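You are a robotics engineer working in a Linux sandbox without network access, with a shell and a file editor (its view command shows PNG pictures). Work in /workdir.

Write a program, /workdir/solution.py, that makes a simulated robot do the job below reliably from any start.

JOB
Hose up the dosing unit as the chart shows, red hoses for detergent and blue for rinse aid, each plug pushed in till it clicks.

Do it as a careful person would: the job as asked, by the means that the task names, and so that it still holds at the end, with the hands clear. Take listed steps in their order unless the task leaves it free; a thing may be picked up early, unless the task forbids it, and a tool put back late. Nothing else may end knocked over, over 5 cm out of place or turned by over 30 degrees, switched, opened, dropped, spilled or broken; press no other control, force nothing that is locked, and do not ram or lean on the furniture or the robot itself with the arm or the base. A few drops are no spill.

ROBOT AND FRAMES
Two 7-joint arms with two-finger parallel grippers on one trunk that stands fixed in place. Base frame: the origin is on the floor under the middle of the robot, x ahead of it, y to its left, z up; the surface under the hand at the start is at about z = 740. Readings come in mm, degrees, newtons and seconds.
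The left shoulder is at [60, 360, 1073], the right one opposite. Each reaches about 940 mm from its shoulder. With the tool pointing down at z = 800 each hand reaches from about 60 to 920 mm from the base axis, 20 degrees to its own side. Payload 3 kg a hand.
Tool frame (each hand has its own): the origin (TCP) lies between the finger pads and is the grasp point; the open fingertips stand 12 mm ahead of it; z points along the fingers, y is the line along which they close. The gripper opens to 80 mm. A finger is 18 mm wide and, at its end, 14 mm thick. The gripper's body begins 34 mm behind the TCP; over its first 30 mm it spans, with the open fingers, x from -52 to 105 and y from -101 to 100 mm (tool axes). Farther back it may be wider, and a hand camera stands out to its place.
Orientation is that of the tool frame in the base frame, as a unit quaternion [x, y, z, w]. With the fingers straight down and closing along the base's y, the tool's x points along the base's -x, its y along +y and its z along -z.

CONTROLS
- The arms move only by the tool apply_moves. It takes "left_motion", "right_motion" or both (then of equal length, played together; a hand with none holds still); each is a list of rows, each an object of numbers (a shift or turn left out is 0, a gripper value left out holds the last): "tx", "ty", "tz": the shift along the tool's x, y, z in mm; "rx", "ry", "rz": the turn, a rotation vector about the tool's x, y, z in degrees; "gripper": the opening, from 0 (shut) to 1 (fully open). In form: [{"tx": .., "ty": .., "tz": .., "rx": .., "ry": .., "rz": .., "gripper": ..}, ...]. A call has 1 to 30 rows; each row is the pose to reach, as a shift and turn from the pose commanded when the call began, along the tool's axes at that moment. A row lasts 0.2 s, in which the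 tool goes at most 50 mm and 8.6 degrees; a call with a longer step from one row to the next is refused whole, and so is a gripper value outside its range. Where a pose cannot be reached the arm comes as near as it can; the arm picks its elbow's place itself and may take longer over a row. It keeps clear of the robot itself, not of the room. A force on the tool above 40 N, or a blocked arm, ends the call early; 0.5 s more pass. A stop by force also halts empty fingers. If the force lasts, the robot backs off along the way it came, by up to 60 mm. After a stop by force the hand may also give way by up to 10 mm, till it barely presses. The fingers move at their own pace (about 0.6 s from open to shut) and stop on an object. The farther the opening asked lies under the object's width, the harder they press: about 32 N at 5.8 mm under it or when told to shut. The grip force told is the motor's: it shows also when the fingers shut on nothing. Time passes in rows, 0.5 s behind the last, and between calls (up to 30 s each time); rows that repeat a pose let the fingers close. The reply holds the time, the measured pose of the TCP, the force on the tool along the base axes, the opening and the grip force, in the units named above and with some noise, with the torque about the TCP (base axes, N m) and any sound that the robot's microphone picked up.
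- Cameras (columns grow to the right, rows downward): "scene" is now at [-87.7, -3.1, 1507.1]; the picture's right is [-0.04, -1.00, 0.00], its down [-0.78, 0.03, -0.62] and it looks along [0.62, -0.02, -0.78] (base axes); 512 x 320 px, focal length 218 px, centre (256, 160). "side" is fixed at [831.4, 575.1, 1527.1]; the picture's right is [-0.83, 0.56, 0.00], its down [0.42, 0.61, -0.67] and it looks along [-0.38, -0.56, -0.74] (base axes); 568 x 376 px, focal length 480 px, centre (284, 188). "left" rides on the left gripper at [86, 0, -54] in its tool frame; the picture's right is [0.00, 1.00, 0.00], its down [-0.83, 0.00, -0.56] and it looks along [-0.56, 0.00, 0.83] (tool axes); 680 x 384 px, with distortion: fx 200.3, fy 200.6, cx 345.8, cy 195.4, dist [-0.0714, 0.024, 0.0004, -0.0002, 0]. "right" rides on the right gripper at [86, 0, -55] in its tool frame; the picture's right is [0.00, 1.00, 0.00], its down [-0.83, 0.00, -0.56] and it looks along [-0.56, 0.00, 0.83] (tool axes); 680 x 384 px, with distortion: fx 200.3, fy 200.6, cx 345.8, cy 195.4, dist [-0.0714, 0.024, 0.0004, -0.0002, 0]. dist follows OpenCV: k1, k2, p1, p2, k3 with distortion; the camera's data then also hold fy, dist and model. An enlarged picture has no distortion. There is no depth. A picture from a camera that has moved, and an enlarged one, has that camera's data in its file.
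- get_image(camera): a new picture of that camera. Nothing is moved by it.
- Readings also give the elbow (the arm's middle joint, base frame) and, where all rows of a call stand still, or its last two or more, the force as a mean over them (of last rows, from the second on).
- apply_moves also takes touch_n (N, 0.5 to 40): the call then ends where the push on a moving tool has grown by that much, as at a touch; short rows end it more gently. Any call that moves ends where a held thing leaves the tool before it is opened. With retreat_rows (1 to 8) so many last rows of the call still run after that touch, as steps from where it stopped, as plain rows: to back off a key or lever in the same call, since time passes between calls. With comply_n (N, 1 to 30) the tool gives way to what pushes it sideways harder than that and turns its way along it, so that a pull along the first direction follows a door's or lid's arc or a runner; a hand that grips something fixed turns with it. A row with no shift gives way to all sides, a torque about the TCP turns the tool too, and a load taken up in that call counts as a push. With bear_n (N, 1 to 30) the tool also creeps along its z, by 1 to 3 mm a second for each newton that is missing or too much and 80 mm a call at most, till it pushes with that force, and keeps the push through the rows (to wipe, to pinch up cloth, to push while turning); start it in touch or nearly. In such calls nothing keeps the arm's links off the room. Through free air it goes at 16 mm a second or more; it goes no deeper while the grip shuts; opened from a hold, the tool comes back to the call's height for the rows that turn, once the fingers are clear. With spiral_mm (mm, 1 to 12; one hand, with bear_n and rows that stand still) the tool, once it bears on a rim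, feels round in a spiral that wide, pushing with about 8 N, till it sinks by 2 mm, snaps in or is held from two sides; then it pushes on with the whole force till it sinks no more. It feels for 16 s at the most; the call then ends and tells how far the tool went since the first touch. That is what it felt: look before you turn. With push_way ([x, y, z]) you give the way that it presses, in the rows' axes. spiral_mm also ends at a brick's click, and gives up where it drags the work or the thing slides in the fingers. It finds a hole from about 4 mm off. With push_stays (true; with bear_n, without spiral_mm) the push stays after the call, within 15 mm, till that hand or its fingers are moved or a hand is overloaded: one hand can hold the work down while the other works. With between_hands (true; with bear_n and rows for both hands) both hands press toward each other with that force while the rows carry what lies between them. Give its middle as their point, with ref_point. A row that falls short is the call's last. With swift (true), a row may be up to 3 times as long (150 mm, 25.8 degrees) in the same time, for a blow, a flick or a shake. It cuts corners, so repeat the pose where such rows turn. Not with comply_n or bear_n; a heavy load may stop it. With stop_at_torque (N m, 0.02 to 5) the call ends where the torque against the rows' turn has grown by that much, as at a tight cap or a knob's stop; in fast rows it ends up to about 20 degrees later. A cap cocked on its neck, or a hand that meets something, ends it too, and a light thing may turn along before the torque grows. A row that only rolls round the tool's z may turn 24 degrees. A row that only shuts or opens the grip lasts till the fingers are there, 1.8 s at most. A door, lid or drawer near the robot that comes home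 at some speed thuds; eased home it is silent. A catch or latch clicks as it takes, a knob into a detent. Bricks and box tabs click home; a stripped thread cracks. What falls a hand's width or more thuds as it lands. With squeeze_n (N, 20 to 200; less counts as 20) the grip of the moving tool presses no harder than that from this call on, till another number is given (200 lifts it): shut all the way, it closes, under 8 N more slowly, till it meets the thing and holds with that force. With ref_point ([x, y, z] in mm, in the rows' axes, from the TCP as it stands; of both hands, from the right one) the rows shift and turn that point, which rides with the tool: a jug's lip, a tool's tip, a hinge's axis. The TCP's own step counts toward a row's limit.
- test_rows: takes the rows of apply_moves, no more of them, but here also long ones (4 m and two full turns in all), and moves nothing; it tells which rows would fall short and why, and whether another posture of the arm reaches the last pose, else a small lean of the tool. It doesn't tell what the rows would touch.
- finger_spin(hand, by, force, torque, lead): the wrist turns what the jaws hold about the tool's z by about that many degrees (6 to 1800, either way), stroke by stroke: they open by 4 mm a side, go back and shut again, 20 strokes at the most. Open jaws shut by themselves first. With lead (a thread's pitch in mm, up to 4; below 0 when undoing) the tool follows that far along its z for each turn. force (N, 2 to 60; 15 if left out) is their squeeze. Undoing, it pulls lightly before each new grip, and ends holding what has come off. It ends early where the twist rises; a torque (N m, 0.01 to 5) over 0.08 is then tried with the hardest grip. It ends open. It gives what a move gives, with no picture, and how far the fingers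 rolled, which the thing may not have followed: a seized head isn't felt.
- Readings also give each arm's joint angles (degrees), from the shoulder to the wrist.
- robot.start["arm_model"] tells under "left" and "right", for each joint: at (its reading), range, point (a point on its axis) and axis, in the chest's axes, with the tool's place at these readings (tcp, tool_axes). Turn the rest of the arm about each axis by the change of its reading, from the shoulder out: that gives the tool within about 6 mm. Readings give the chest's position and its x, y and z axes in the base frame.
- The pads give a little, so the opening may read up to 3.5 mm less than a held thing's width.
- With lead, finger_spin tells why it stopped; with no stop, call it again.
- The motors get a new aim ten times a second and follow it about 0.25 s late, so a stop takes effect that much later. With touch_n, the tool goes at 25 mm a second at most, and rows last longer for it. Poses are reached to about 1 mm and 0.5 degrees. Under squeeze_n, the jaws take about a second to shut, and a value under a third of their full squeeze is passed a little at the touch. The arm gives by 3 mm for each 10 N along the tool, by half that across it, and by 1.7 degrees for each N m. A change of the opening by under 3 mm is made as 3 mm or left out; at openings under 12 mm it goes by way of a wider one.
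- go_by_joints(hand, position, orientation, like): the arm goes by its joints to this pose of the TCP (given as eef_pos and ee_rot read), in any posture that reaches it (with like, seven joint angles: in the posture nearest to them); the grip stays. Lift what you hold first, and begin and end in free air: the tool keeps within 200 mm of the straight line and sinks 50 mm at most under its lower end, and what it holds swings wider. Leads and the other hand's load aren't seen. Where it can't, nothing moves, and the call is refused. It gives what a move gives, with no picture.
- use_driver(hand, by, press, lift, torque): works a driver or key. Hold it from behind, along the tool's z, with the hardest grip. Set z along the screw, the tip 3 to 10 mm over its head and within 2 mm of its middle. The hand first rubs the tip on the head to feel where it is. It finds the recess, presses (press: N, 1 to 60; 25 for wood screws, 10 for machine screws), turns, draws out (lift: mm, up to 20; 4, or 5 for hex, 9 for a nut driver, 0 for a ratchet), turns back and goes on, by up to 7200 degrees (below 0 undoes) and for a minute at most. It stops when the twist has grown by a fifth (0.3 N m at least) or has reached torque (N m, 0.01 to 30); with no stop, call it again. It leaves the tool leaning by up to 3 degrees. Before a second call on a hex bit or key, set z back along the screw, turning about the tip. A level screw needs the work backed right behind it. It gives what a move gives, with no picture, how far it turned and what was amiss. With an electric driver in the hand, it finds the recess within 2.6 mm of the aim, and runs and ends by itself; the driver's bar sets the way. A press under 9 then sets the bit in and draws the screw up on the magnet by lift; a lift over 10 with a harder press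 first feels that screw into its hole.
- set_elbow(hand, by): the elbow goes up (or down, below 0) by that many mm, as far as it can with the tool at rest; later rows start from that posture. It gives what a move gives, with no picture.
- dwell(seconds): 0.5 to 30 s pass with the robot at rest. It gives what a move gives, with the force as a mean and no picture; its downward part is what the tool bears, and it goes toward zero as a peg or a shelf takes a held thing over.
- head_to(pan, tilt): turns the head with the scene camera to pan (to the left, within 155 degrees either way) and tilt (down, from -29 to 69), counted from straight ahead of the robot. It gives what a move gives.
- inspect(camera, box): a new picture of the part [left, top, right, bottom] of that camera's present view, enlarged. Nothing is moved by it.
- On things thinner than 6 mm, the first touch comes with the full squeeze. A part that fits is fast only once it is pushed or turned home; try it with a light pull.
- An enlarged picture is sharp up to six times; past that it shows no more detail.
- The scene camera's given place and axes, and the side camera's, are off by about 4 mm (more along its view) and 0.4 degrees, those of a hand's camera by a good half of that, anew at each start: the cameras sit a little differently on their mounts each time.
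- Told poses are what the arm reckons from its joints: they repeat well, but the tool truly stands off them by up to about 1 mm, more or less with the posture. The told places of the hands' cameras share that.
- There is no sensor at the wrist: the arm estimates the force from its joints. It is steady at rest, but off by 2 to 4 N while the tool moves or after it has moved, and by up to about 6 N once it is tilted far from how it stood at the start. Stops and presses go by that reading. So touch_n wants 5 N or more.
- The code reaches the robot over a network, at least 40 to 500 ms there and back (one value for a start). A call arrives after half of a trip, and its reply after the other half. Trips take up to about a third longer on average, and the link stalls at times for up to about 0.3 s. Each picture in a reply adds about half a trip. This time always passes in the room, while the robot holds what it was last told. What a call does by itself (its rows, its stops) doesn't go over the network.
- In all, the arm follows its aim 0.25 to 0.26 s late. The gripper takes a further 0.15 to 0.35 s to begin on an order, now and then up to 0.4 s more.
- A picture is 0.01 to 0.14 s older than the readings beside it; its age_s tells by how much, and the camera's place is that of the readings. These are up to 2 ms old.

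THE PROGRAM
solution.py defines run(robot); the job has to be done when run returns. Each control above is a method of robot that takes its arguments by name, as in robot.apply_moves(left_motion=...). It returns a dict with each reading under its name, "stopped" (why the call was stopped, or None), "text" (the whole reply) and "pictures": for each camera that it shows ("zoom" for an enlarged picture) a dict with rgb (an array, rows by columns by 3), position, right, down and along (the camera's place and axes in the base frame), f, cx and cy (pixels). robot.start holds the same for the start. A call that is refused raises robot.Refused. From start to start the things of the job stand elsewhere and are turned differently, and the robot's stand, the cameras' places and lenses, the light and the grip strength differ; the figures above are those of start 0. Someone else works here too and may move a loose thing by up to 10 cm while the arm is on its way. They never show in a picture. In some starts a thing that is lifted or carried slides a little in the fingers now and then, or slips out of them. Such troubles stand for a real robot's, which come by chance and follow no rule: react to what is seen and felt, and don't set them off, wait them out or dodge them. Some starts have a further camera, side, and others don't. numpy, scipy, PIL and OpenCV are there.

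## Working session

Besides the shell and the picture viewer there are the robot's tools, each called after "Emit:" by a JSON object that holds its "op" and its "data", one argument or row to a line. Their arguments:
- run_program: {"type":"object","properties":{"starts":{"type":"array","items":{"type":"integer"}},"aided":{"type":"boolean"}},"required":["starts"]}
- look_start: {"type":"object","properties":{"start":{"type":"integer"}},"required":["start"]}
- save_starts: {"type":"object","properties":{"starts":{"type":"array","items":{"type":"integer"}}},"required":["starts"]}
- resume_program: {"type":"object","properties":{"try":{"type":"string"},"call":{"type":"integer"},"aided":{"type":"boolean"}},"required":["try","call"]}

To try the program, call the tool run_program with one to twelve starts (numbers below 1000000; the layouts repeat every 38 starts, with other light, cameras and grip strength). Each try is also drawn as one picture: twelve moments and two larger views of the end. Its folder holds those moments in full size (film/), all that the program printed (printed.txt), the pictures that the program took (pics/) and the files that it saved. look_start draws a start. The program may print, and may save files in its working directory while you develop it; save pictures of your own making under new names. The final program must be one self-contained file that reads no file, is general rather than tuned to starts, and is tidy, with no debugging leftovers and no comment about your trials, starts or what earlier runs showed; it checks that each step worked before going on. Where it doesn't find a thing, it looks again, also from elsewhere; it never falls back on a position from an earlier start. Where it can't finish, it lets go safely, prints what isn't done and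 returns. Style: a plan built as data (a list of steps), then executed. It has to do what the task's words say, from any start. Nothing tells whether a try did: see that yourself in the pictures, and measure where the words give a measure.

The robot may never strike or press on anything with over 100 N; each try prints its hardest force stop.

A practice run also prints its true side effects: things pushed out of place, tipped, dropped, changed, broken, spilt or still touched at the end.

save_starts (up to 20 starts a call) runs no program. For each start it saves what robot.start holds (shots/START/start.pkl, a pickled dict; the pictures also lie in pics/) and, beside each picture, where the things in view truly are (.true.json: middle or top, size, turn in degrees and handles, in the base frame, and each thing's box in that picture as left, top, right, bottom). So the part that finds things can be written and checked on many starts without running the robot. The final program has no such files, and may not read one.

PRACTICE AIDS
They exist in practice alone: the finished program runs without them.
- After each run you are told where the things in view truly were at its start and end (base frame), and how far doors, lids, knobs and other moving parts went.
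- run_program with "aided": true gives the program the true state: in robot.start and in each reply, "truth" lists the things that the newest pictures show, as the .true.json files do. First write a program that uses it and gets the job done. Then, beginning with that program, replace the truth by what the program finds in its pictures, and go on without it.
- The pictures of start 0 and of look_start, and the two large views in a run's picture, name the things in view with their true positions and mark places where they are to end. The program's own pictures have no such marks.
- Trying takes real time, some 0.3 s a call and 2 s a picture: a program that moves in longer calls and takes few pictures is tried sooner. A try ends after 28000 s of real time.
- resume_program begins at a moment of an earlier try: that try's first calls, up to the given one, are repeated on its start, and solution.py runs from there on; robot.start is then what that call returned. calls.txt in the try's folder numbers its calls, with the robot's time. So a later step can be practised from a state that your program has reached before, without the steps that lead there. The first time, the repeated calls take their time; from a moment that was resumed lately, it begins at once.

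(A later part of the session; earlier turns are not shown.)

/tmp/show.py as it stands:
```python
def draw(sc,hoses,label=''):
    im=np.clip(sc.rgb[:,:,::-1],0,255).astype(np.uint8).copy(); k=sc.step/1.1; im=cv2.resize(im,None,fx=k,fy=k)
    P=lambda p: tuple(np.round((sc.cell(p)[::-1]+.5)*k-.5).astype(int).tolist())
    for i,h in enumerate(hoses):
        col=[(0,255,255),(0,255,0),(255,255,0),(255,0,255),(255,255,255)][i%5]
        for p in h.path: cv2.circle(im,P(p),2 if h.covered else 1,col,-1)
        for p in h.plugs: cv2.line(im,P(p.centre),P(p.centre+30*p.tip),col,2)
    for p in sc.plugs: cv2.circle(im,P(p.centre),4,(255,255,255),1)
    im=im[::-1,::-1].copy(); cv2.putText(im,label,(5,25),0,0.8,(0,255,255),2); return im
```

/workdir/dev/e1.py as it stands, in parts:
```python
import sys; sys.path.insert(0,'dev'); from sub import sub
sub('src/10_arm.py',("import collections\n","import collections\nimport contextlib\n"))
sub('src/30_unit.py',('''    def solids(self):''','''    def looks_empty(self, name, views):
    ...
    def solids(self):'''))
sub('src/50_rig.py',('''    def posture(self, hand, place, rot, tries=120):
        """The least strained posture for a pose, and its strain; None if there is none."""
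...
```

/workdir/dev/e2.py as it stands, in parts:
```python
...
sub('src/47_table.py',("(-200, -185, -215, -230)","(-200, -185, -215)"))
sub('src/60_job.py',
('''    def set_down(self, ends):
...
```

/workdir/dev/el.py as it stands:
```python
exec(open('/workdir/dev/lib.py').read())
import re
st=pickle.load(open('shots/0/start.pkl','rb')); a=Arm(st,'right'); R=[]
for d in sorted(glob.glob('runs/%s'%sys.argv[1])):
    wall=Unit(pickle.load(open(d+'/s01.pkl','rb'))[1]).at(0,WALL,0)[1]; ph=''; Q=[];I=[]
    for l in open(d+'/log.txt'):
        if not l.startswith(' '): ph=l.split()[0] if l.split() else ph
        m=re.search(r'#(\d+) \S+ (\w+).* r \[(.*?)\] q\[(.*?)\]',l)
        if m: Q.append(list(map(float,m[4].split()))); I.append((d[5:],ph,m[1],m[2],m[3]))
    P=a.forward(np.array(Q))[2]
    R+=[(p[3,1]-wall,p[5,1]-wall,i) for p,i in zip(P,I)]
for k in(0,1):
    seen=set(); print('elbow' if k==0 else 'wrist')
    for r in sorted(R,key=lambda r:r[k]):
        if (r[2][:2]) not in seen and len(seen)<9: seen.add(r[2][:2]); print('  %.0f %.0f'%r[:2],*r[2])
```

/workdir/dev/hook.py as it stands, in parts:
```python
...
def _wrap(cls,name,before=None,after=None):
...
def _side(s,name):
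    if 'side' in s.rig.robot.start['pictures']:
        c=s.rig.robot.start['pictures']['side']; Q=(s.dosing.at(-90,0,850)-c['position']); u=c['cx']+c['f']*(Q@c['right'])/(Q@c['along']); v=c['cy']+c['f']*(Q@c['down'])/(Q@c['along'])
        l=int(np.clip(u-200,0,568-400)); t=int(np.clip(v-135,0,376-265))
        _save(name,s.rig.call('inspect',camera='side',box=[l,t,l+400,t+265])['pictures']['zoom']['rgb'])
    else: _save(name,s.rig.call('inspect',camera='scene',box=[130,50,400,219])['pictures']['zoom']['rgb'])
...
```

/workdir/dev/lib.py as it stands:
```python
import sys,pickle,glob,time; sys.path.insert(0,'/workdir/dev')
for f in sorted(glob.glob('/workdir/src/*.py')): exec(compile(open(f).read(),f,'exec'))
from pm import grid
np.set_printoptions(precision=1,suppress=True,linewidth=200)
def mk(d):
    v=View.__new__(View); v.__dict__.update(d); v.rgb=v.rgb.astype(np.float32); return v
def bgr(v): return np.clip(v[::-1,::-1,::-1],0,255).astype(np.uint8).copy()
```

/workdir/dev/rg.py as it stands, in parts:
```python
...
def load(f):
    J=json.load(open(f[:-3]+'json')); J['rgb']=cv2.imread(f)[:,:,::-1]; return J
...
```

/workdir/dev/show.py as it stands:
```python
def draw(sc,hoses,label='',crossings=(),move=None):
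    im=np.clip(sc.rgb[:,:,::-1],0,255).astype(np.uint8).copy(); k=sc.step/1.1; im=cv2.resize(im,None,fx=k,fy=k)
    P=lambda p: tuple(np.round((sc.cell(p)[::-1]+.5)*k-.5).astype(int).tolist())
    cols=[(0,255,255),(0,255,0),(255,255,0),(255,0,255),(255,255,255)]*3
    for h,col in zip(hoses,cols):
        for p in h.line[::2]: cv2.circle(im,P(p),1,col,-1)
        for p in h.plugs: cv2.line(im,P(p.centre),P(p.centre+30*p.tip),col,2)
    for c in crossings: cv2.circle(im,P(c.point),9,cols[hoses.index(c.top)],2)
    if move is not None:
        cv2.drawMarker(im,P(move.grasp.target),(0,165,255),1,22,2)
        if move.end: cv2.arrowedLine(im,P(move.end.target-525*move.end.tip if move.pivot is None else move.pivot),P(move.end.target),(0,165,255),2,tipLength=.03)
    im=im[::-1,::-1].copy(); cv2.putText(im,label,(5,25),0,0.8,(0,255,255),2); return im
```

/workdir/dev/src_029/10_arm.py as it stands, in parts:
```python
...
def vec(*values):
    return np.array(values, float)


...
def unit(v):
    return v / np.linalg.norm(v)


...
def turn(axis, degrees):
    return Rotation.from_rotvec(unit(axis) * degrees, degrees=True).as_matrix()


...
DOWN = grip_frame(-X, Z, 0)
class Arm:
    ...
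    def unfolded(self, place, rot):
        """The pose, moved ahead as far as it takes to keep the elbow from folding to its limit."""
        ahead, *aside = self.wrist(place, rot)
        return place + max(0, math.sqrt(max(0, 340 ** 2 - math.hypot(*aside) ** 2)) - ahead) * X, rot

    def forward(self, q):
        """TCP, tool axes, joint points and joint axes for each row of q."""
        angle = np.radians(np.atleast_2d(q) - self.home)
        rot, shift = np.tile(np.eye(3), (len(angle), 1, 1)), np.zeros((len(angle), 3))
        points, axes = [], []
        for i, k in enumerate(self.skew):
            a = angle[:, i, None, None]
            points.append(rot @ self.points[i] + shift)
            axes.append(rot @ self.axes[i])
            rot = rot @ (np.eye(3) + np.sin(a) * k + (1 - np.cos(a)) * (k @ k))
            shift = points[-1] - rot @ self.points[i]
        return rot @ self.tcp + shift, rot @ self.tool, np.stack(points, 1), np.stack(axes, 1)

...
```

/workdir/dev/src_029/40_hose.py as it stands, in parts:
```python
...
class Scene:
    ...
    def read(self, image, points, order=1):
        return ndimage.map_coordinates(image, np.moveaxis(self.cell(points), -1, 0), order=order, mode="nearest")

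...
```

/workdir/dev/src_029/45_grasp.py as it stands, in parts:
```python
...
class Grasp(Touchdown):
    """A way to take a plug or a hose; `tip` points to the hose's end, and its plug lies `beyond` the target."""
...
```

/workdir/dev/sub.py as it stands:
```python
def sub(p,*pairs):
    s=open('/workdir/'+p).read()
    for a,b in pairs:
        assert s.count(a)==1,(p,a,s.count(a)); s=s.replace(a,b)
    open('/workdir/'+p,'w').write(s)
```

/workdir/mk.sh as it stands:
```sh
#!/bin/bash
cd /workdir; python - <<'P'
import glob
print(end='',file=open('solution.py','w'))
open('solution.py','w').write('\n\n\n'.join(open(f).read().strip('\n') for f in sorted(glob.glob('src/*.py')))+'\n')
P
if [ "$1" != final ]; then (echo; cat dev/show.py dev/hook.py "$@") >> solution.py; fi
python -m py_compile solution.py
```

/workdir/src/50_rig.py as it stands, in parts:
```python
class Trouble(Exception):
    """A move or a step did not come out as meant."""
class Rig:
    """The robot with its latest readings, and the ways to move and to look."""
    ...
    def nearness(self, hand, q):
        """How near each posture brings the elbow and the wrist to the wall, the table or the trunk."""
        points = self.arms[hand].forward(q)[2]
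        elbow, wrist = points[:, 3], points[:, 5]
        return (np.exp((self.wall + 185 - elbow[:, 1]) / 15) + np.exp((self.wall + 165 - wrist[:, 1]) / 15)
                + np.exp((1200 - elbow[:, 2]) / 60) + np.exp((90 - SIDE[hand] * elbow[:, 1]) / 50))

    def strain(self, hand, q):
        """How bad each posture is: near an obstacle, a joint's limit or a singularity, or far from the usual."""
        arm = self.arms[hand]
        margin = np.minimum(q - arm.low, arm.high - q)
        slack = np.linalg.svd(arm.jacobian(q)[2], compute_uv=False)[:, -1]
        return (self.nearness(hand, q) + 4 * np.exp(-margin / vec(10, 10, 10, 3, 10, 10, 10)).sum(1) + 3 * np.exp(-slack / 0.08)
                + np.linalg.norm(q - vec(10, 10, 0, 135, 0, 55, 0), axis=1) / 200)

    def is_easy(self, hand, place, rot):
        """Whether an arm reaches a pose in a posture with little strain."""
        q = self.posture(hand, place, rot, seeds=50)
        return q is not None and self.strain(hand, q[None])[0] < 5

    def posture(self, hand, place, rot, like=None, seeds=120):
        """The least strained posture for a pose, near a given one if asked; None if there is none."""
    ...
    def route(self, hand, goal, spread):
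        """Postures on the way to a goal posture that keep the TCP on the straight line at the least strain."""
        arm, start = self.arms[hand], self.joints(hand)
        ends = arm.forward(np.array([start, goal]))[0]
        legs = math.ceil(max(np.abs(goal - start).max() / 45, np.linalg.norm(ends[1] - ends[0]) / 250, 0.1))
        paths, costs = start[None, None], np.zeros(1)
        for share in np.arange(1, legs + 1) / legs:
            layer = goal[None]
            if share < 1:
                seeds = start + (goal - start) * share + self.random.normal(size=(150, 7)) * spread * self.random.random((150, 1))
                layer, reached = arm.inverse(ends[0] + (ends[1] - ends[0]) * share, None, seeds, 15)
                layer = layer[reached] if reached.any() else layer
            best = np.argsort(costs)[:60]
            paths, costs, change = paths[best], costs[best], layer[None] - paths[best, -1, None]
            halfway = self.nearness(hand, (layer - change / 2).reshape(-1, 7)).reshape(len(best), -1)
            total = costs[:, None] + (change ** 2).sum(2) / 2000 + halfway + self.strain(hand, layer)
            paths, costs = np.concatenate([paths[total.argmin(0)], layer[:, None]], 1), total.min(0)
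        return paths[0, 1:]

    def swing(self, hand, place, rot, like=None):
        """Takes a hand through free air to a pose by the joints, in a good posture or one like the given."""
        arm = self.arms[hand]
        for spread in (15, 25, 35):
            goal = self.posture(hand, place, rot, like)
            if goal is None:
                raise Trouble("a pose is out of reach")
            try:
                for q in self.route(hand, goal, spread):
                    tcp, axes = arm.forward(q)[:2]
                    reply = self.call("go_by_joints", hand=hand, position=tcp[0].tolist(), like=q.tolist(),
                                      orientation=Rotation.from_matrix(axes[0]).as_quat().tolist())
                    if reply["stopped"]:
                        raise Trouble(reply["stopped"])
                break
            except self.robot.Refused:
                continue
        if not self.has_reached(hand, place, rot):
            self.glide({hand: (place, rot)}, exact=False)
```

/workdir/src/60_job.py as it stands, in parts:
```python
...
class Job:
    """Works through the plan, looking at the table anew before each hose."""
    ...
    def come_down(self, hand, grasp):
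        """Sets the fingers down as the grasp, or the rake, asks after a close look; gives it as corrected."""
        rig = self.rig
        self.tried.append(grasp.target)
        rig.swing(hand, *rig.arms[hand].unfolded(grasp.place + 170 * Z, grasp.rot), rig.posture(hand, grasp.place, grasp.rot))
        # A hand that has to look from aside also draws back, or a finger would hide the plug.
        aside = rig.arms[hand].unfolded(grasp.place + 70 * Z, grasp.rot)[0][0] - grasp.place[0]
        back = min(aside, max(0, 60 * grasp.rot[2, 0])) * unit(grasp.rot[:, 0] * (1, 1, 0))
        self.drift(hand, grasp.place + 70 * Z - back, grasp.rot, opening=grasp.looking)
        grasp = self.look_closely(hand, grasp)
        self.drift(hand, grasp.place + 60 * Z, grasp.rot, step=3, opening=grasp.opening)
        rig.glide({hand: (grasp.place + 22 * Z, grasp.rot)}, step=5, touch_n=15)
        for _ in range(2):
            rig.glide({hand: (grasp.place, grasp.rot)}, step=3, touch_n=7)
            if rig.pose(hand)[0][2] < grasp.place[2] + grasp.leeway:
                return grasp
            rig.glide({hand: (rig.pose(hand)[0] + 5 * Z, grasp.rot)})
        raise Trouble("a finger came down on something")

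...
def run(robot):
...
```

```bash
cd /workdir && python - <<'P'
exec(open('dev/sub.py').read())
sub('src/50_rig.py',
('''        """Whether an arm reaches a pose in a posture with little strain."""
        q = self.posture(hand, place, rot, seeds=50)
        return q is not None and self.strain(hand, q[None])[0] < 5
''','''        """Whether an arm reaches a pose, and the one above it from which it comes down, with little strain."""
        low = self.posture(hand, place, rot, seeds=50)
        high = None if low is None else self.posture(hand, *self.arms[hand].above(place, rot), low, seeds=50)
        return high is not None and self.strain(hand, np.array([low, high])).max() < 4
'''),
('''        """Postures on the way to a goal posture that keep the TCP on the straight line at the least strain."""
''','''        """Postures on the way to a goal posture that keep the TCP on the straight line, after their mean strain."""
'''),
('''            halfway = self.nearness(hand, (layer - change / 2).reshape(-1, 7)).reshape(len(best), -1)
            total = costs[:, None] + (change ** 2).sum(2) / 2000 + halfway + self.strain(hand, layer)
''','''            between = np.mean([self.nearness(hand, (layer - part * change).reshape(-1, 7)) for part in (0.25, 0.5, 0.75)], 0)
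            total = costs[:, None] + (change ** 2).sum(2) / 2000 + between.reshape(len(best), -1) + self.strain(hand, layer)
'''),
('        return paths[0, 1:]\n','        return costs[0] / legs, paths[0, 1:]\n'),
('''            try:
                for q in self.route(hand, goal, spread):
''','''            route = self.route(hand, goal, spread)
            for wider in (35, 50, 50, 65):
                if route[0] > 7:
                    route = min(route, self.route(hand, goal, wider), key=lambda found: found[0])
            try:
                for q in route[1]:
'''))
sub('src/10_arm.py',('''    def forward(self, q):
''','''    def above(self, place, rot):
        """The pose from which a hand comes down to one on the table."""
        return self.unfolded(place + 170 * Z, rot)

    def forward(self, q):
'''))
sub('src/60_job.py',('rig.arms[hand].unfolded(grasp.place + 170 * Z, grasp.rot), rig.posture','rig.arms[hand].above(grasp.place, grasp.rot), rig.posture'))
P
cat > dev/rt.py <<'P'
exec(open('dev/lib.py').read()); import types,re
st=pickle.load(open('shots/0/start.pkl','rb')); st=dict(st); rig=Rig(types.SimpleNamespace(start=st)); rig.wall=-560; a=rig.arms['right']
park=a.unfolded(vec(378,-380,1080),turn(Z,45)@DOWN)
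def plan(h,goal):
    route=first=rig.route(h,goal,15)
    for w in (35,50,50,65):
        if route[0]>7: route=min(route,rig.route(h,goal,w),key=lambda f:f[0])
    return route,first
for q0 in([155,-26,-102,146,104,-22,-120],[157,-25,-103,146,103,-21,-118],[73,-23,-46,165,61,11,-102],[75,-20,-56,160,76,21,-97]):
    st['right_joint angles']=q0; out=[]; t=time.time()
    for k in range(6):
        P=np.vstack([q0,plan('right',rig.posture('right',*park))[0][1]]); Q=np.vstack([np.linspace(p,q,9)[1:] for p,q in zip(P,P[1:])])
        out.append(a.forward(Q)[2][:,3,1].min()-rig.wall)
    print(a.forward(np.array(q0,float))[2][0,3,1]+560,np.array(out),(time.time()-t)/6)
g=Grasp('red',vec(318,-84.8,748.5),unit(vec(-.5,-.87,0)),17,-20); print([int(rig.is_easy('right',g.place,g.rot)) for _ in range(12)])
# how often the usual swings would be widened
C=[]
for d in ['029_start1018','029_start1020']:
    last={}; run=None; ph=''
    for l in open('runs/%s/log.txt'%d):
        if l.strip() and not l.startswith(' '): ph=l.split()[0]
        ms=list(re.finditer(r' ([lr]) \[(.*?)\] q\[(.*?)\]',l)); h=ms and ('left' if ms[0][1]=='l' else 'right')
        if run and not('go_by' in l and h==run[0]):
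            st[run[0]+'_joint angles']=run[1]; r,f=plan(run[0],last[run[0]]); C.append((f[0],r[0],run[0],run[2])); run=None
        if 'go_by' in l and ms and not run and h in last: run=(h,last[h],ph)
        for m in ms: last['left' if m[1]=='l' else 'right']=np.array(m[3].split(),float)
print(len(C),np.percentile([c[0] for c in C],[50,80,90,95]),[('%.1f %.1f'%c[:2],*c[2:]) for c in C if c[0]>7])
P
python dev/rt.py; python dev/v6.py 029_start1021/s{01,03,05,07,09,10,11,12} 029_start1018/s0{2,3,4,5}
```

```text
208.10554363849616 [194.  164.6 177.5 193.2 175.4 180.9] 0.17880396048227945
215.270238247267 [173.9 166.  190.1 170.5 183.8 170.5] 0.18549911181131998
114.98177291783367 [133.4 133.3 128.3 129.9 136.8 129.9] 0.15577455361684164
119.74129447774874 [133.1 139.4 128.7 134.6 131.4 139.4] 0.1742337942123413
[0, 0, 0, 1, 0, 0, 0, 0, 0, 0, 0, 0]
162 [1.5 2.4 3.2 3.7] [('11.7 11.7', 'right', 'plug_in'), ('9.0 6.0', 'right', 'park')]
029_start1021/s01 4 ['red', 'blue'] [0, 0, 0, 0] ['0.10/3.69', '2.98/0.04', '0.12/2.19', '2.39/0.02'] now 8.0 ['5.3S', '6.2S', '7.4S', '7.4S', '7.7S'] 2.1s ('right', (20, 0, 1, 0, 6, 0))
029_start1021/s03 4 ['red', 'blue'] [0, 0, 0, 0] ['2.24/0.07', '0.09/2.30', '2.50/0.01'] now 5.4 ['4.0S', '4.6H', '5.8R', '5.8R', '5.8R'] 2.4s ('right', (20, 12, 1, 0, 0, 0))
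029_start1021/s05 3 ['blue', 'blue'] [0, 0, 0] ['0.12/2.21', '2.39/0.17'] now 5.9 ['3.1S', '3.6H', '3.7H', '5.6S', '6.3R'] 1.6s ('right', (0, 0, 1, 0, 0, 0))
029_start1021/s07 2 ['blue', 'red'] [0, 0] ['0.12/2.33', '2.32/0.12'] now 8.2 ['5.8S', '7.0S', '8.6R', '8.6R', '8.6R'] 0.8s ('right', (-20, 0, 1, 0, 6, 0))
029_start1021/s09 2 ['blue', 'red'] [0, 0] ['2.34/0.06', '0.06/2.30'] now 5.1 ['5.7R', '5.8R', '5.8R', '5.8R', '5.8S'] 0.9s ('right', (15, 0))
029_start1021/s10 2 ['blue', 'red'] [0, 0] ['2.49/0.09', '0.08/2.28'] now 5.1 ['5.7R', '5.8R', '5.8R', '5.8R', '5.8S'] 0.9s ('right', (15, 0))
029_start1021/s11 2 ['blue', 'red'] [0, 0] ['2.41/0.06', '0.09/2.38'] now 5.1 ['4.7S', '5.7R', '5.8R', '5.8R', '5.8R'] 0.8s ('right', (-20, 0, 1, 0, 0, 0))
029_start1021/s12 2 ['blue', 'red'] [0, 0] ['0.07/2.52', '2.37/0.06'] now 3.8 ['0.8S', '4.5S', '4.6S', '4.7R', '4.7R'] 1.4s ('left', (0, 0, 1, 0, 6, 0))
029_start1018/s02 3 ['blue', 'blue'] [0, 0, 0] ['2.31/0.22', '2.18/0.03', '0.08/85.08', '2.32/0.56', '0.16/2.06', '0.21/0.56', '0.27/0.18'] now 20.2 ['16.9S', '20.7R', '20.7R', '20.7R', '20.7R'] 1.5s ('right', (0, 0, 1, 0, 6, 0))
029_start1018/s03 3 ['blue', 'blue'] [0, 0, 0] ['2.13/0.05', '0.05/2.05', '0.07/79.41', '2.11/2.03', '0.04/-0.34', '0.43/0.13'] now 16.7 ['9.7S', '16.2S', '17.2R', '17.3R', '17.3R'] 1.6s ('right', (0, 0, 1, 0, 0, 0))
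029_start1018/s04 3 ['blue', 'blue'] [0, 0, 0] ['2.19/0.04', '0.03/2.12', '0.16/5.02', '2.19/0.02', '0.05/0.20', '0.52/0.14'] now 14.9 ['15.5R', '15.5R', '15.5R', '15.5R', '15.5R'] 1.6s ('left', (15, 0))
029_start1018/s05 3 ['blue', 'blue'] [0, 0, 0] ['0.05/2.10', '2.08/0.05', '2.08/0.19', '0.08/85.41', '0.44/0.13', '0.05/0.66'] now 15.8 ['15.5S', '16.4R', '16.4R', '16.5R', '16.5R'] 1.4s ('right', (0, 0, 1, 0, 0, 0))
```

View /workdir/view/a.png

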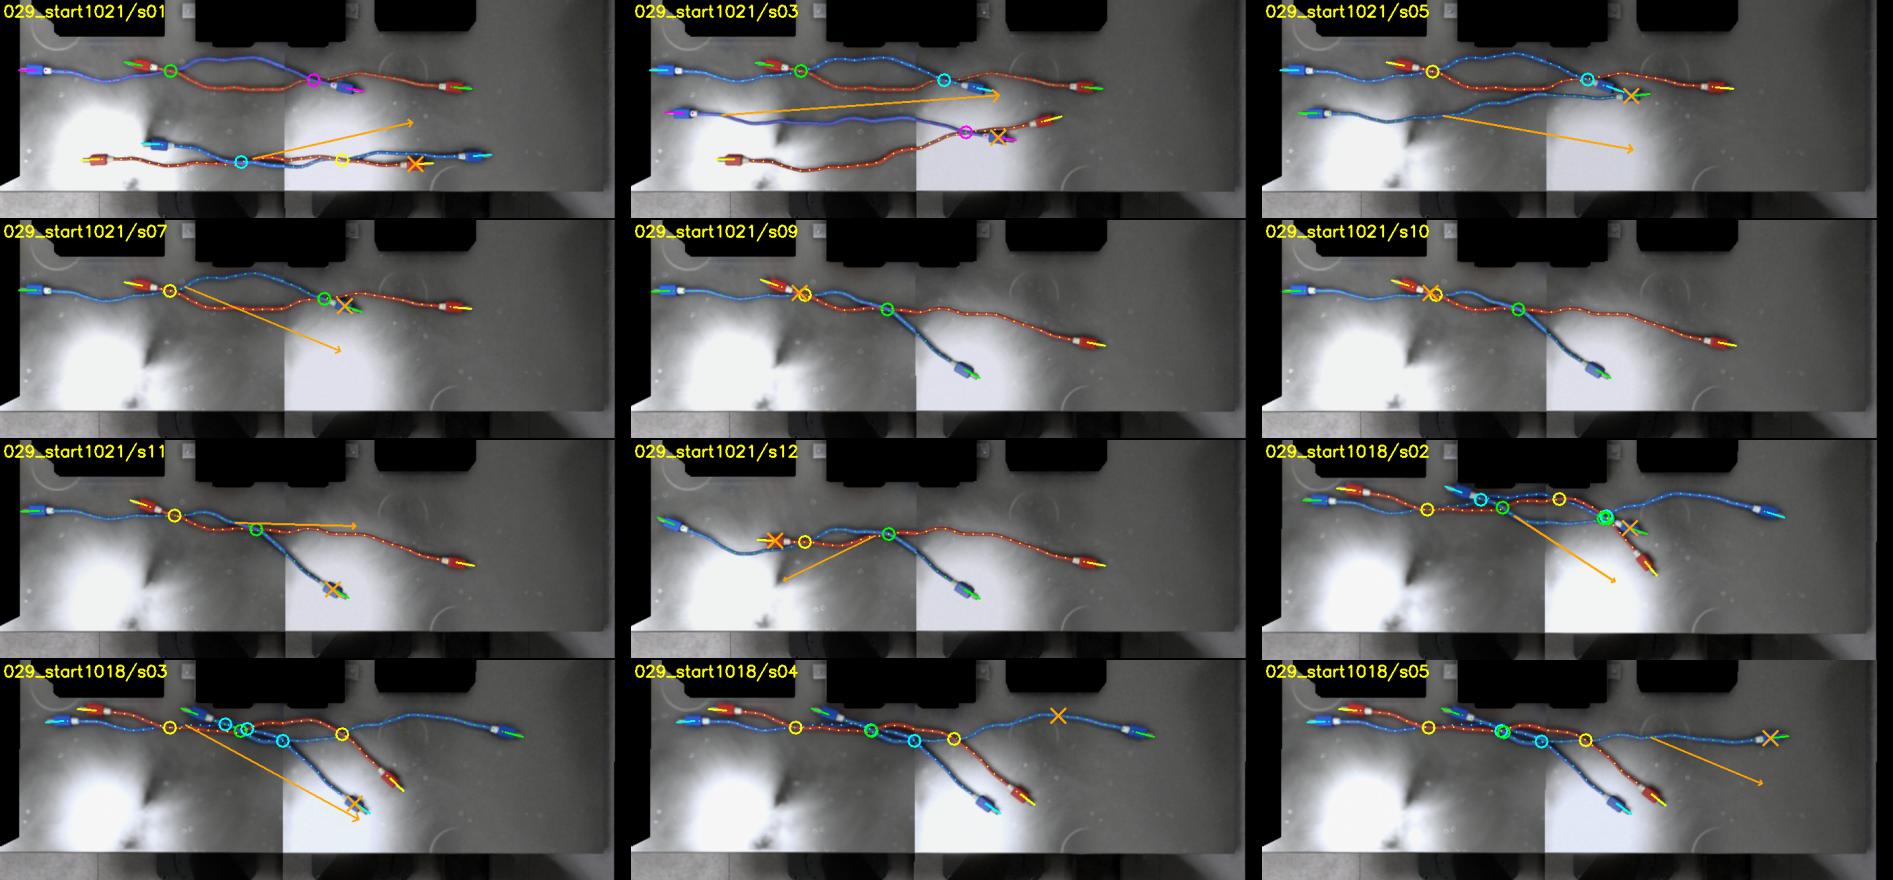

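```bash
cd /workdir && ./mk.sh && cat > dev/x5.py <<'P'
_f=[0,0]; _pi=Job.plug_in; _pd=Job.put_down
def _plug(s,*a):
    _f[0]+=1
    if _f[0]==1: raise Trouble('forced')
    return _pi(s,*a)
def _put(s):
    if len(s.held)==2 and _f[1]<3: _f[1]+=1; raise Trouble('forced put')
    return _pd(s)
Job.plug_in=_plug; Job.put_down=_put; _wrap(Job,'release',after=lambda s,r:_side(s,'released'))
P
echo ok
```

```text
ok
```

Emit:
{"op": "run_program", "data": {
  "starts": [1019,1021,1020,1007,1022,1023,1024,1025]
}}

```text
start 1019: the program ran to its end; ended at 646 s after 404 calls; force stops 0; side effects: none; picture: runs/030_start1019/film.png
truly, at the start (base frame, mm): red hose middle [304.0, 29.0, 744.0]; red hose plug middle [292.0, 292.0, 748.0], turned -59.0 degrees; red hose plug middle [315.0, -234.0, 748.0], turned -77.0 degrees; blue hose middle [450.0, -137.0, 744.0]; blue hose plug middle [482.0, 121.0, 748.0], turned -27.0 degrees; blue hose plug middle [435.0, -397.0, 748.0], turned 78.0 degrees; red hose middle [471.0, -61.0, 746.0]; red hose plug middle [437.0, 197.0, 748.0], turned 62.0 degrees; red hose plug middle [486.0, -318.0, 748.0], turned -149.0 degrees; blue hose middle [370.0, 96.0, 744.0]; blue hose plug middle [341.0, 358.0, 748.0], turned -55.0 degrees; blue hose plug middle [400.0, -166.0, 748.0], turned -73.0 degrees; blanking plug middle [558.0, -235.0, 798.0], turned 90.0 degrees; hose chart middle [757.0, -27.0, 903.0], turned -83.0 degrees; stacking post middle [378.0, 480.0, 785.0], turned 90.0 degrees; stacking post middle [378.0, 538.0, 785.0], turned 90.0 degrees
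truly, at the end (base frame, mm): red hose middle [576.0, 143.0, 982.0]; red hose plug middle [550.0, 245.0, 875.0], turned 145.0 degrees; red hose plug middle [548.0, 110.0, 838.0], turned -10.0 degrees; blue hose middle [554.0, 145.0, 961.0]; blue hose plug middle [550.0, 325.0, 875.0], turned 52.0 degrees; blue hose plug middle [549.0, -14.0, 838.0], turned -10.0 degrees; red hose middle [587.0, -120.0, 922.0]; red hose plug middle [548.0, 54.0, 838.0], turned -175.0 degrees; red hose plug middle [558.0, -283.0, 798.0], turned 125.0 degrees; blue hose middle [613.0, -153.0, 928.0]; blue hose plug middle [548.0, -70.0, 838.0], turned -175.0 degrees; blue hose plug middle [558.0, -187.0, 798.0], turned 25.0 degrees; blanking plug middle [558.0, -235.0, 798.0], turned 90.0 degrees; hose chart middle [757.0, -27.0, 903.0], turned -83.0 degrees; stacking post middle [378.0, 480.0, 785.0], turned 90.0 degrees
All four hoses have clicked in and are seen in their sockets.
0S1SRH3H2

start 1021: the program ran to its end; ended at 760 s after 473 calls; force stops 0; side effects: none; picture: runs/030_start1021/film.png
truly, at the start (base frame, mm): red hose middle [298.0, 42.0, 746.0]; red hose plug middle [302.0, 306.0, 748.0], turned -90.0 degrees; red hose plug middle [294.0, -222.0, 749.0], turned 84.0 degrees; blue hose middle [305.0, -54.0, 746.0]; blue hose plug middle [326.0, 207.0, 748.0], turned 59.0 degrees; blue hose plug middle [308.0, -318.0, 748.0], turned -17.0 degrees; red hose middle [431.0, -24.0, 744.0]; red hose plug middle [458.0, 235.0, 749.0], turned 80.0 degrees; red hose plug middle [421.0, -286.0, 748.0], turned 65.0 degrees; blue hose middle [450.0, 148.0, 745.0]; blue hose plug middle [450.0, 408.0, 748.0], turned 46.0 degrees; blue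 hose plug middle [420.0, -108.0, 749.0], turned 77.0 degrees; hose chart middle [754.0, 134.0, 903.0], turned -104.0 degrees; blanking plug middle [558.0, -235.0, 798.0], turned 90.0 degrees; stacking post middle [378.0, 480.0, 785.0], turned 90.0 degrees; stacking post middle [378.0, 538.0, 785.0], turned 90.0 degrees
truly, at the end (base frame, mm): red hose middle [576.0, 142.0, 981.0]; red hose plug middle [550.0, 245.0, 875.0], turned 145.0 degrees; red hose plug middle [548.0, 110.0, 838.0], turned -10.0 degrees; blue hose middle [608.0, -155.0, 932.0]; blue hose plug middle [548.0, -70.0, 838.0], turned -174.0 degrees; blue hose plug middle [558.0, -187.0, 798.0], turned 25.0 degrees; red hose middle [577.0, -130.0, 923.0]; red hose plug middle [548.0, 54.0, 838.0], turned -175.0 degrees; red hose plug middle [558.0, -283.0, 798.0], turned 35.0 degrees; blue hose middle [563.0, 140.0, 963.0]; blue hose plug middle [550.0, 325.0, 875.0], turned 142.0 degrees; blue hose plug middle [548.0, -14.0, 838.0], turned -10.0 degrees; blanking plug middle [558.0, -235.0, 798.0], turned 90.0 degrees; hose chart middle [754.0, 134.0, 903.0], turned -104.0 degrees; stacking post middle [378.0, 480.0, 785.0], turned 90.0 degrees
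All four hoses have clicked in and are seen in their sockets.
S10SSRSH3H2

start 1020: the program ran to its end; ended at 618 s after 405 calls; force stops 0; side effects: none; picture: runs/030_start1020/film.png
truly, at the start (base frame, mm): red hose middle [364.0, 90.0, 744.0]; red hose plug middle [380.0, 353.0, 748.0], turned -65.0 degrees; red hose plug middle [347.0, -173.0, 748.0], turned -83.0 degrees; blue hose middle [520.0, 22.0, 746.0]; blue hose plug middle [512.0, 285.0, 748.0], turned 22.0 degrees; blue hose plug middle [519.0, -240.0, 748.0], turned 67.0 degrees; red hose middle [513.0, -63.0, 744.0]; red hose plug middle [479.0, 196.0, 748.0], turned -14.0 degrees; red hose plug middle [544.0, -320.0, 748.0], turned -159.0 degrees; blue hose middle [417.0, -30.0, 744.0]; blue hose plug middle [436.0, 233.0, 748.0], turned -66.0 degrees; blue hose plug middle [399.0, -293.0, 748.0], turned -83.0 degrees; blanking plug middle [608.0, -235.0, 798.0], turned 90.0 degrees; hose chart middle [791.0, 116.0, 903.0], turned -99.0 degrees; stacking post middle [428.0, 480.0, 785.0], turned 90.0 degrees; cross divider middle [585.0, 567.0, 771.0], turned -90.0 degrees
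truly, at the end (base frame, mm): red hose middle [636.0, 143.0, 977.0]; red hose plug middle [600.0, 245.0, 875.0], turned 145.0 degrees; red hose plug middle [598.0, 110.0, 838.0], turned -10.0 degrees; blue hose middle [611.0, 145.0, 959.0]; blue hose plug middle [600.0, 325.0, 875.0], turned 52.0 degrees; blue hose plug middle [598.0, -14.0, 838.0], turned -10.0 degrees; red hose middle [626.0, -127.0, 925.0]; red hose plug middle [598.0, 54.0, 838.0], turned -175.0 degrees; red hose plug middle [608.0, -283.0, 798.0], turned 36.0 degrees; blue hose middle [653.0, -154.0, 936.0]; blue hose plug middle [598.0, -70.0, 838.0], turned -175.0 degrees; blue hose plug middle [608.0, -187.0, 798.0], turned 25.0 degrees; blanking plug middle [608.0, -235.0, 798.0], turned 90.0 degrees; hose chart middle [791.0, 116.0, 903.0], turned -99.0 degrees; stacking post middle [428.0, 480.0, 785.0], turned 90.0 degrees
Trying anew: a plug has shifted in the fingers.
All four hoses have clicked in and are seen in their sockets.
01!1RH2RH3

start 1007: the program ran to its end; ended at 630 s after 396 calls; force stops 0; side effects: none; picture: runs/030_start1007/film.png
truly, at the start (base frame, mm): red hose middle [281.0, 117.0, 744.0]; red hose plug middle [278.0, 380.0, 748.0], turned -61.0 degrees; red hose plug middle [283.0, -147.0, 748.0], turned -79.0 degrees; blue hose middle [371.0, -44.0, 744.0]; blue hose plug middle [341.0, 218.0, 748.0], turned -55.0 degrees; blue hose plug middle [402.0, -305.0, 748.0], turned -72.0 degrees; red hose middle [467.0, -92.0, 744.0]; red hose plug middle [467.0, 172.0, 748.0], turned -62.0 degrees; red hose plug middle [466.0, -355.0, 748.0], turned -79.0 degrees; blue hose middle [398.0, 131.0, 744.0]; blue hose plug middle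 [381.0, 394.0, 748.0], turned -58.0 degrees; blue hose plug middle [416.0, -132.0, 748.0], turned -75.0 degrees; blanking plug middle [558.0, -235.0, 798.0], turned 90.0 degrees; hose chart middle [749.0, 81.0, 903.0], turned -103.0 degrees; stacking post middle [378.0, 480.0, 785.0], turned 90.0 degrees; stacking post middle [378.0, 538.0, 785.0], turned 90.0 degrees
truly, at the end (base frame, mm): red hose middle [570.0, 143.0, 983.0]; red hose plug middle [550.0, 245.0, 875.0], turned 145.0 degrees; red hose plug middle [548.0, 110.0, 838.0], turned -10.0 degrees; blue hose middle [602.0, -155.0, 936.0]; blue hose plug middle [548.0, -70.0, 838.0], turned -175.0 degrees; blue hose plug middle [558.0, -187.0, 798.0], turned 25.0 degrees; red hose middle [577.0, -123.0, 921.0]; red hose plug middle [548.0, 54.0, 838.0], turned 95.0 degrees; red hose plug middle [558.0, -283.0, 798.0], turned 35.0 degrees; blue hose middle [552.0, 141.0, 966.0]; blue hose plug middle [550.0, 325.0, 875.0], turned 142.0 degrees; blue hose plug middle [548.0, -14.0, 838.0], turned -10.0 degrees; blanking plug middle [558.0, -235.0, 798.0], turned 90.0 degrees; hose chart middle [749.0, 81.0, 903.0], turned -103.0 degrees; stacking post middle [378.0, 480.0, 785.0], turned 90.0 degrees
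Trying anew: a plug has shifted in the fingers.
All four hoses have clicked in and are seen in their sockets.
0!S01S2H3

start 1022: the program ran to its end; ended at 618 s after 324 calls; force stops 0; side effects: none; picture: runs/030_start1022/film.png
truly, at the start (base frame, mm): red hose middle [361.0, 142.0, 744.0]; red hose plug middle [389.0, 402.0, 748.0], turned 29.0 degrees; red hose plug middle [309.0, -114.0, 748.0], turned -101.0 degrees; blue hose middle [373.0, -31.0, 746.0]; blue hose plug middle [306.0, 222.0, 748.0], turned -44.0 degrees; blue hose plug middle [378.0, -290.0, 748.0], turned -106.0 degrees; red hose middle [430.0, -66.0, 745.0]; red hose plug middle [441.0, 197.0, 749.0], turned 88.0 degrees; red hose plug middle [419.0, -329.0, 748.0], turned -75.0 degrees; blue hose middle [449.0, 52.0, 744.0]; blue hose plug middle [411.0, 313.0, 748.0], turned -73.0 degrees; blue hose plug middle [487.0, -209.0, 748.0], turned -65.0 degrees; blanking plug middle [558.0, -235.0, 798.0], turned 90.0 degrees; hose chart middle [774.0, -101.0, 903.0], turned -101.0 degrees; cross divider middle [585.0, 567.0, 771.0], turned -90.0 degrees; cross divider middle [535.0, 567.0, 771.0], turned -90.0 degrees
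truly, at the end (base frame, mm): red hose middle [580.0, 123.0, 958.0]; red hose plug middle [550.0, 245.0, 875.0], turned 145.0 degrees; red hose plug middle [548.0, 110.0, 838.0], turned -10.0 degrees; blue hose middle [612.0, -150.0, 930.0]; blue hose plug middle [548.0, -70.0, 838.0], turned -174.0 degrees; blue hose plug middle [558.0, -187.0, 798.0], turned 25.0 degrees; red hose middle [586.0, -124.0, 921.0]; red hose plug middle [548.0, 54.0, 838.0], turned -175.0 degrees; red hose plug middle [558.0, -283.0, 798.0], turned 35.0 degrees; blue hose middle [581.0, 137.0, 957.0]; blue hose plug middle [550.0, 325.0, 875.0], turned 142.0 degrees; blue hose plug middle [548.0, -14.0, 838.0], turned -100.0 degrees; blanking plug middle [558.0, -235.0, 798.0], turned 90.0 degrees; hose chart middle [774.0, -101.0, 903.0], turned -101.0 degrees; stacking post middle [378.0, 480.0, 785.0], turned 90.0 degrees
All four hoses have clicked in and are seen in their sockets.
10H3H2

start 1023: the program ran to its end; ended at 649 s after 405 calls; force stops 0; side effects: none; picture: runs/030_start1023/film.png
truly, at the start (base frame, mm): red hose middle [366.0, 133.0, 744.0]; red hose plug middle [360.0, 397.0, 748.0], turned -62.0 degrees; red hose plug middle [371.0, -130.0, 748.0], turned -77.0 degrees; blue hose middle [393.0, 36.0, 744.0]; blue hose plug middle [398.0, 300.0, 748.0], turned -64.0 degrees; blue hose plug middle [388.0, -227.0, 748.0], turned -79.0 degrees; red hose middle [452.0, -36.0, 744.0]; red hose plug middle [491.0, 226.0, 748.0], turned -83.0 degrees; red hose plug middle [399.0, -294.0, 748.0], turned -101.0 degrees; blue hose middle [527.0, 46.0, 744.0]; blue hose plug middle [520.0, 309.0, 748.0], turned -63.0 degrees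; blue hose plug middle [535.0, -218.0, 748.0], turned -78.0 degrees; blanking plug middle [608.0, -235.0, 798.0], turned 90.0 degrees; hose chart middle [815.0, 17.0, 903.0], turned -104.0 degrees; stacking post middle [428.0, 480.0, 785.0], turned 90.0 degrees; orange marker peg middle [370.0, 509.0, 767.0], turned 90.0 degrees
truly, at the end (base frame, mm): red hose middle [618.0, 143.0, 984.0]; red hose plug middle [600.0, 245.0, 875.0], turned 144.0 degrees; red hose plug middle [598.0, 110.0, 838.0], turned -10.0 degrees; blue hose middle [671.0, -148.0, 921.0]; blue hose plug middle [598.0, -70.0, 838.0], turned -175.0 degrees; blue hose plug middle [608.0, -187.0, 798.0], turned 25.0 degrees; red hose middle [642.0, -123.0, 915.0]; red hose plug middle [598.0, 54.0, 838.0], turned 95.0 degrees; red hose plug middle [608.0, -283.0, 798.0], turned 35.0 degrees; blue hose middle [596.0, 144.0, 962.0]; blue hose plug middle [600.0, 325.0, 875.0], turned 52.0 degrees; blue hose plug middle [598.0, -14.0, 838.0], turned -10.0 degrees; blanking plug middle [608.0, -235.0, 798.0], turned 90.0 degrees; stacking post middle [428.0, 480.0, 785.0], turned 90.0 degrees; hose chart middle [815.0, 17.0, 903.0], turned -104.0 degrees
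All four hoses have clicked in and are seen in their sockets.
SS01H3RH2

start 1024: the program ran to its end; ended at 602 s after 323 calls; force stops 0; side effects: none; picture: runs/030_start1024/film.png
truly, at the start (base frame, mm): red hose middle [315.0, -47.0, 746.0]; red hose plug middle [279.0, 214.0, 748.0], turned -74.0 degrees; red hose plug middle [310.0, -307.0, 748.0], turned -136.0 degrees; blue hose middle [317.0, 36.0, 744.0]; blue hose plug middle [341.0, 298.0, 748.0], turned 22.0 degrees; blue hose plug middle [286.0, -224.0, 748.0], turned -67.0 degrees; red hose middle [450.0, -73.0, 744.0]; red hose plug middle [442.0, 190.0, 748.0], turned -41.0 degrees; red hose plug middle [459.0, -337.0, 748.0], turned -66.0 degrees; blue hose middle [421.0, 85.0, 744.0]; blue hose plug middle [449.0, 347.0, 748.0], turned -67.0 degrees; blue hose plug middle [393.0, -177.0, 748.0], turned -87.0 degrees; blanking plug middle [558.0, -235.0, 798.0], turned 90.0 degrees; hose chart middle [782.0, -55.0, 903.0], turned -97.0 degrees; stacking post middle [378.0, 480.0, 785.0], turned 90.0 degrees; stacking post middle [378.0, 538.0, 785.0], turned 90.0 degrees
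truly, at the end (base frame, mm): red hose middle [588.0, 142.0, 976.0]; red hose plug middle [550.0, 245.0, 875.0], turned 144.0 degrees; red hose plug middle [548.0, 110.0, 838.0], turned -10.0 degrees; blue hose middle [613.0, -151.0, 929.0]; blue hose plug middle [548.0, -70.0, 838.0], turned -175.0 degrees; blue hose plug middle [558.0, -187.0, 798.0], turned 25.0 degrees; red hose middle [587.0, -124.0, 921.0]; red hose plug middle [548.0, 54.0, 838.0], turned -175.0 degrees; red hose plug middle [558.0, -283.0, 798.0], turned 35.0 degrees; blue hose middle [572.0, 140.0, 960.0]; blue hose plug middle [550.0, 325.0, 875.0], turned 142.0 degrees; blue hose plug middle [548.0, -14.0, 838.0], turned -10.0 degrees; blanking plug middle [558.0, -235.0, 798.0], turned 90.0 degrees; stacking post middle [378.0, 480.0, 785.0], turned 90.0 degrees; hose chart middle [782.0, -55.0, 903.0], turned -97.0 degrees
All four hoses have clicked in and are seen in their sockets.
01H2H3

start 1025: the program ran to its end; ended at 537 s after 359 calls; force stops 0; side effects: none; picture: runs/030_start1025/film.png
truly, at the start (base frame, mm): red hose middle [303.0, 81.0, 744.0]; red hose plug middle [324.0, 344.0, 748.0], turned -66.0 degrees; red hose plug middle [282.0, -181.0, 748.0], turned -84.0 degrees; blue hose middle [471.0, -141.0, 744.0]; blue hose plug middle [471.0, 123.0, 748.0], turned -10.0 degrees; blue hose plug middle [470.0, -404.0, 748.0], turned -21.0 degrees; red hose middle [407.0, 5.0, 745.0]; red hose plug middle [469.0, 256.0, 749.0], turned 64.0 degrees; red hose plug middle [387.0, -257.0, 748.0], turned -69.0 degrees; blue hose middle [438.0, 89.0, 744.0]; blue hose plug middle [442.0, 351.0, 748.0], turned -87.0 degrees; blue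 hose plug middle [429.0, -174.0, 748.0], turned -98.0 degrees; blanking plug middle [558.0, -235.0, 798.0], turned 90.0 degrees; hose chart middle [712.0, 26.0, 903.0], turned -95.0 degrees; stacking post middle [378.0, 480.0, 785.0], turned 90.0 degrees; stacking post middle [378.0, 538.0, 785.0], turned 90.0 degrees
truly, at the end (base frame, mm): red hose middle [579.0, 143.0, 980.0]; red hose plug middle [550.0, 245.0, 875.0], turned 145.0 degrees; red hose plug middle [548.0, 110.0, 838.0], turned -10.0 degrees; blue hose middle [615.0, -139.0, 926.0]; blue hose plug middle [548.0, -70.0, 838.0], turned 95.0 degrees; blue hose plug middle [558.0, -187.0, 798.0], turned 25.0 degrees; red hose middle [585.0, -121.0, 923.0]; red hose plug middle [548.0, 54.0, 838.0], turned -175.0 degrees; red hose plug middle [558.0, -283.0, 798.0], turned 35.0 degrees; blue hose middle [566.0, 140.0, 962.0]; blue hose plug middle [550.0, 325.0, 875.0], turned 142.0 degrees; blue hose plug middle [548.0, -14.0, 838.0], turned -9.0 degrees; blanking plug middle [558.0, -235.0, 798.0], turned 90.0 degrees; hose chart middle [712.0, 26.0, 903.0], turned -95.0 degrees; stacking post middle [378.0, 480.0, 785.0], turned 90.0 degrees
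All four hoses have clicked in and are seen in their sockets.
0H1H3H2
```

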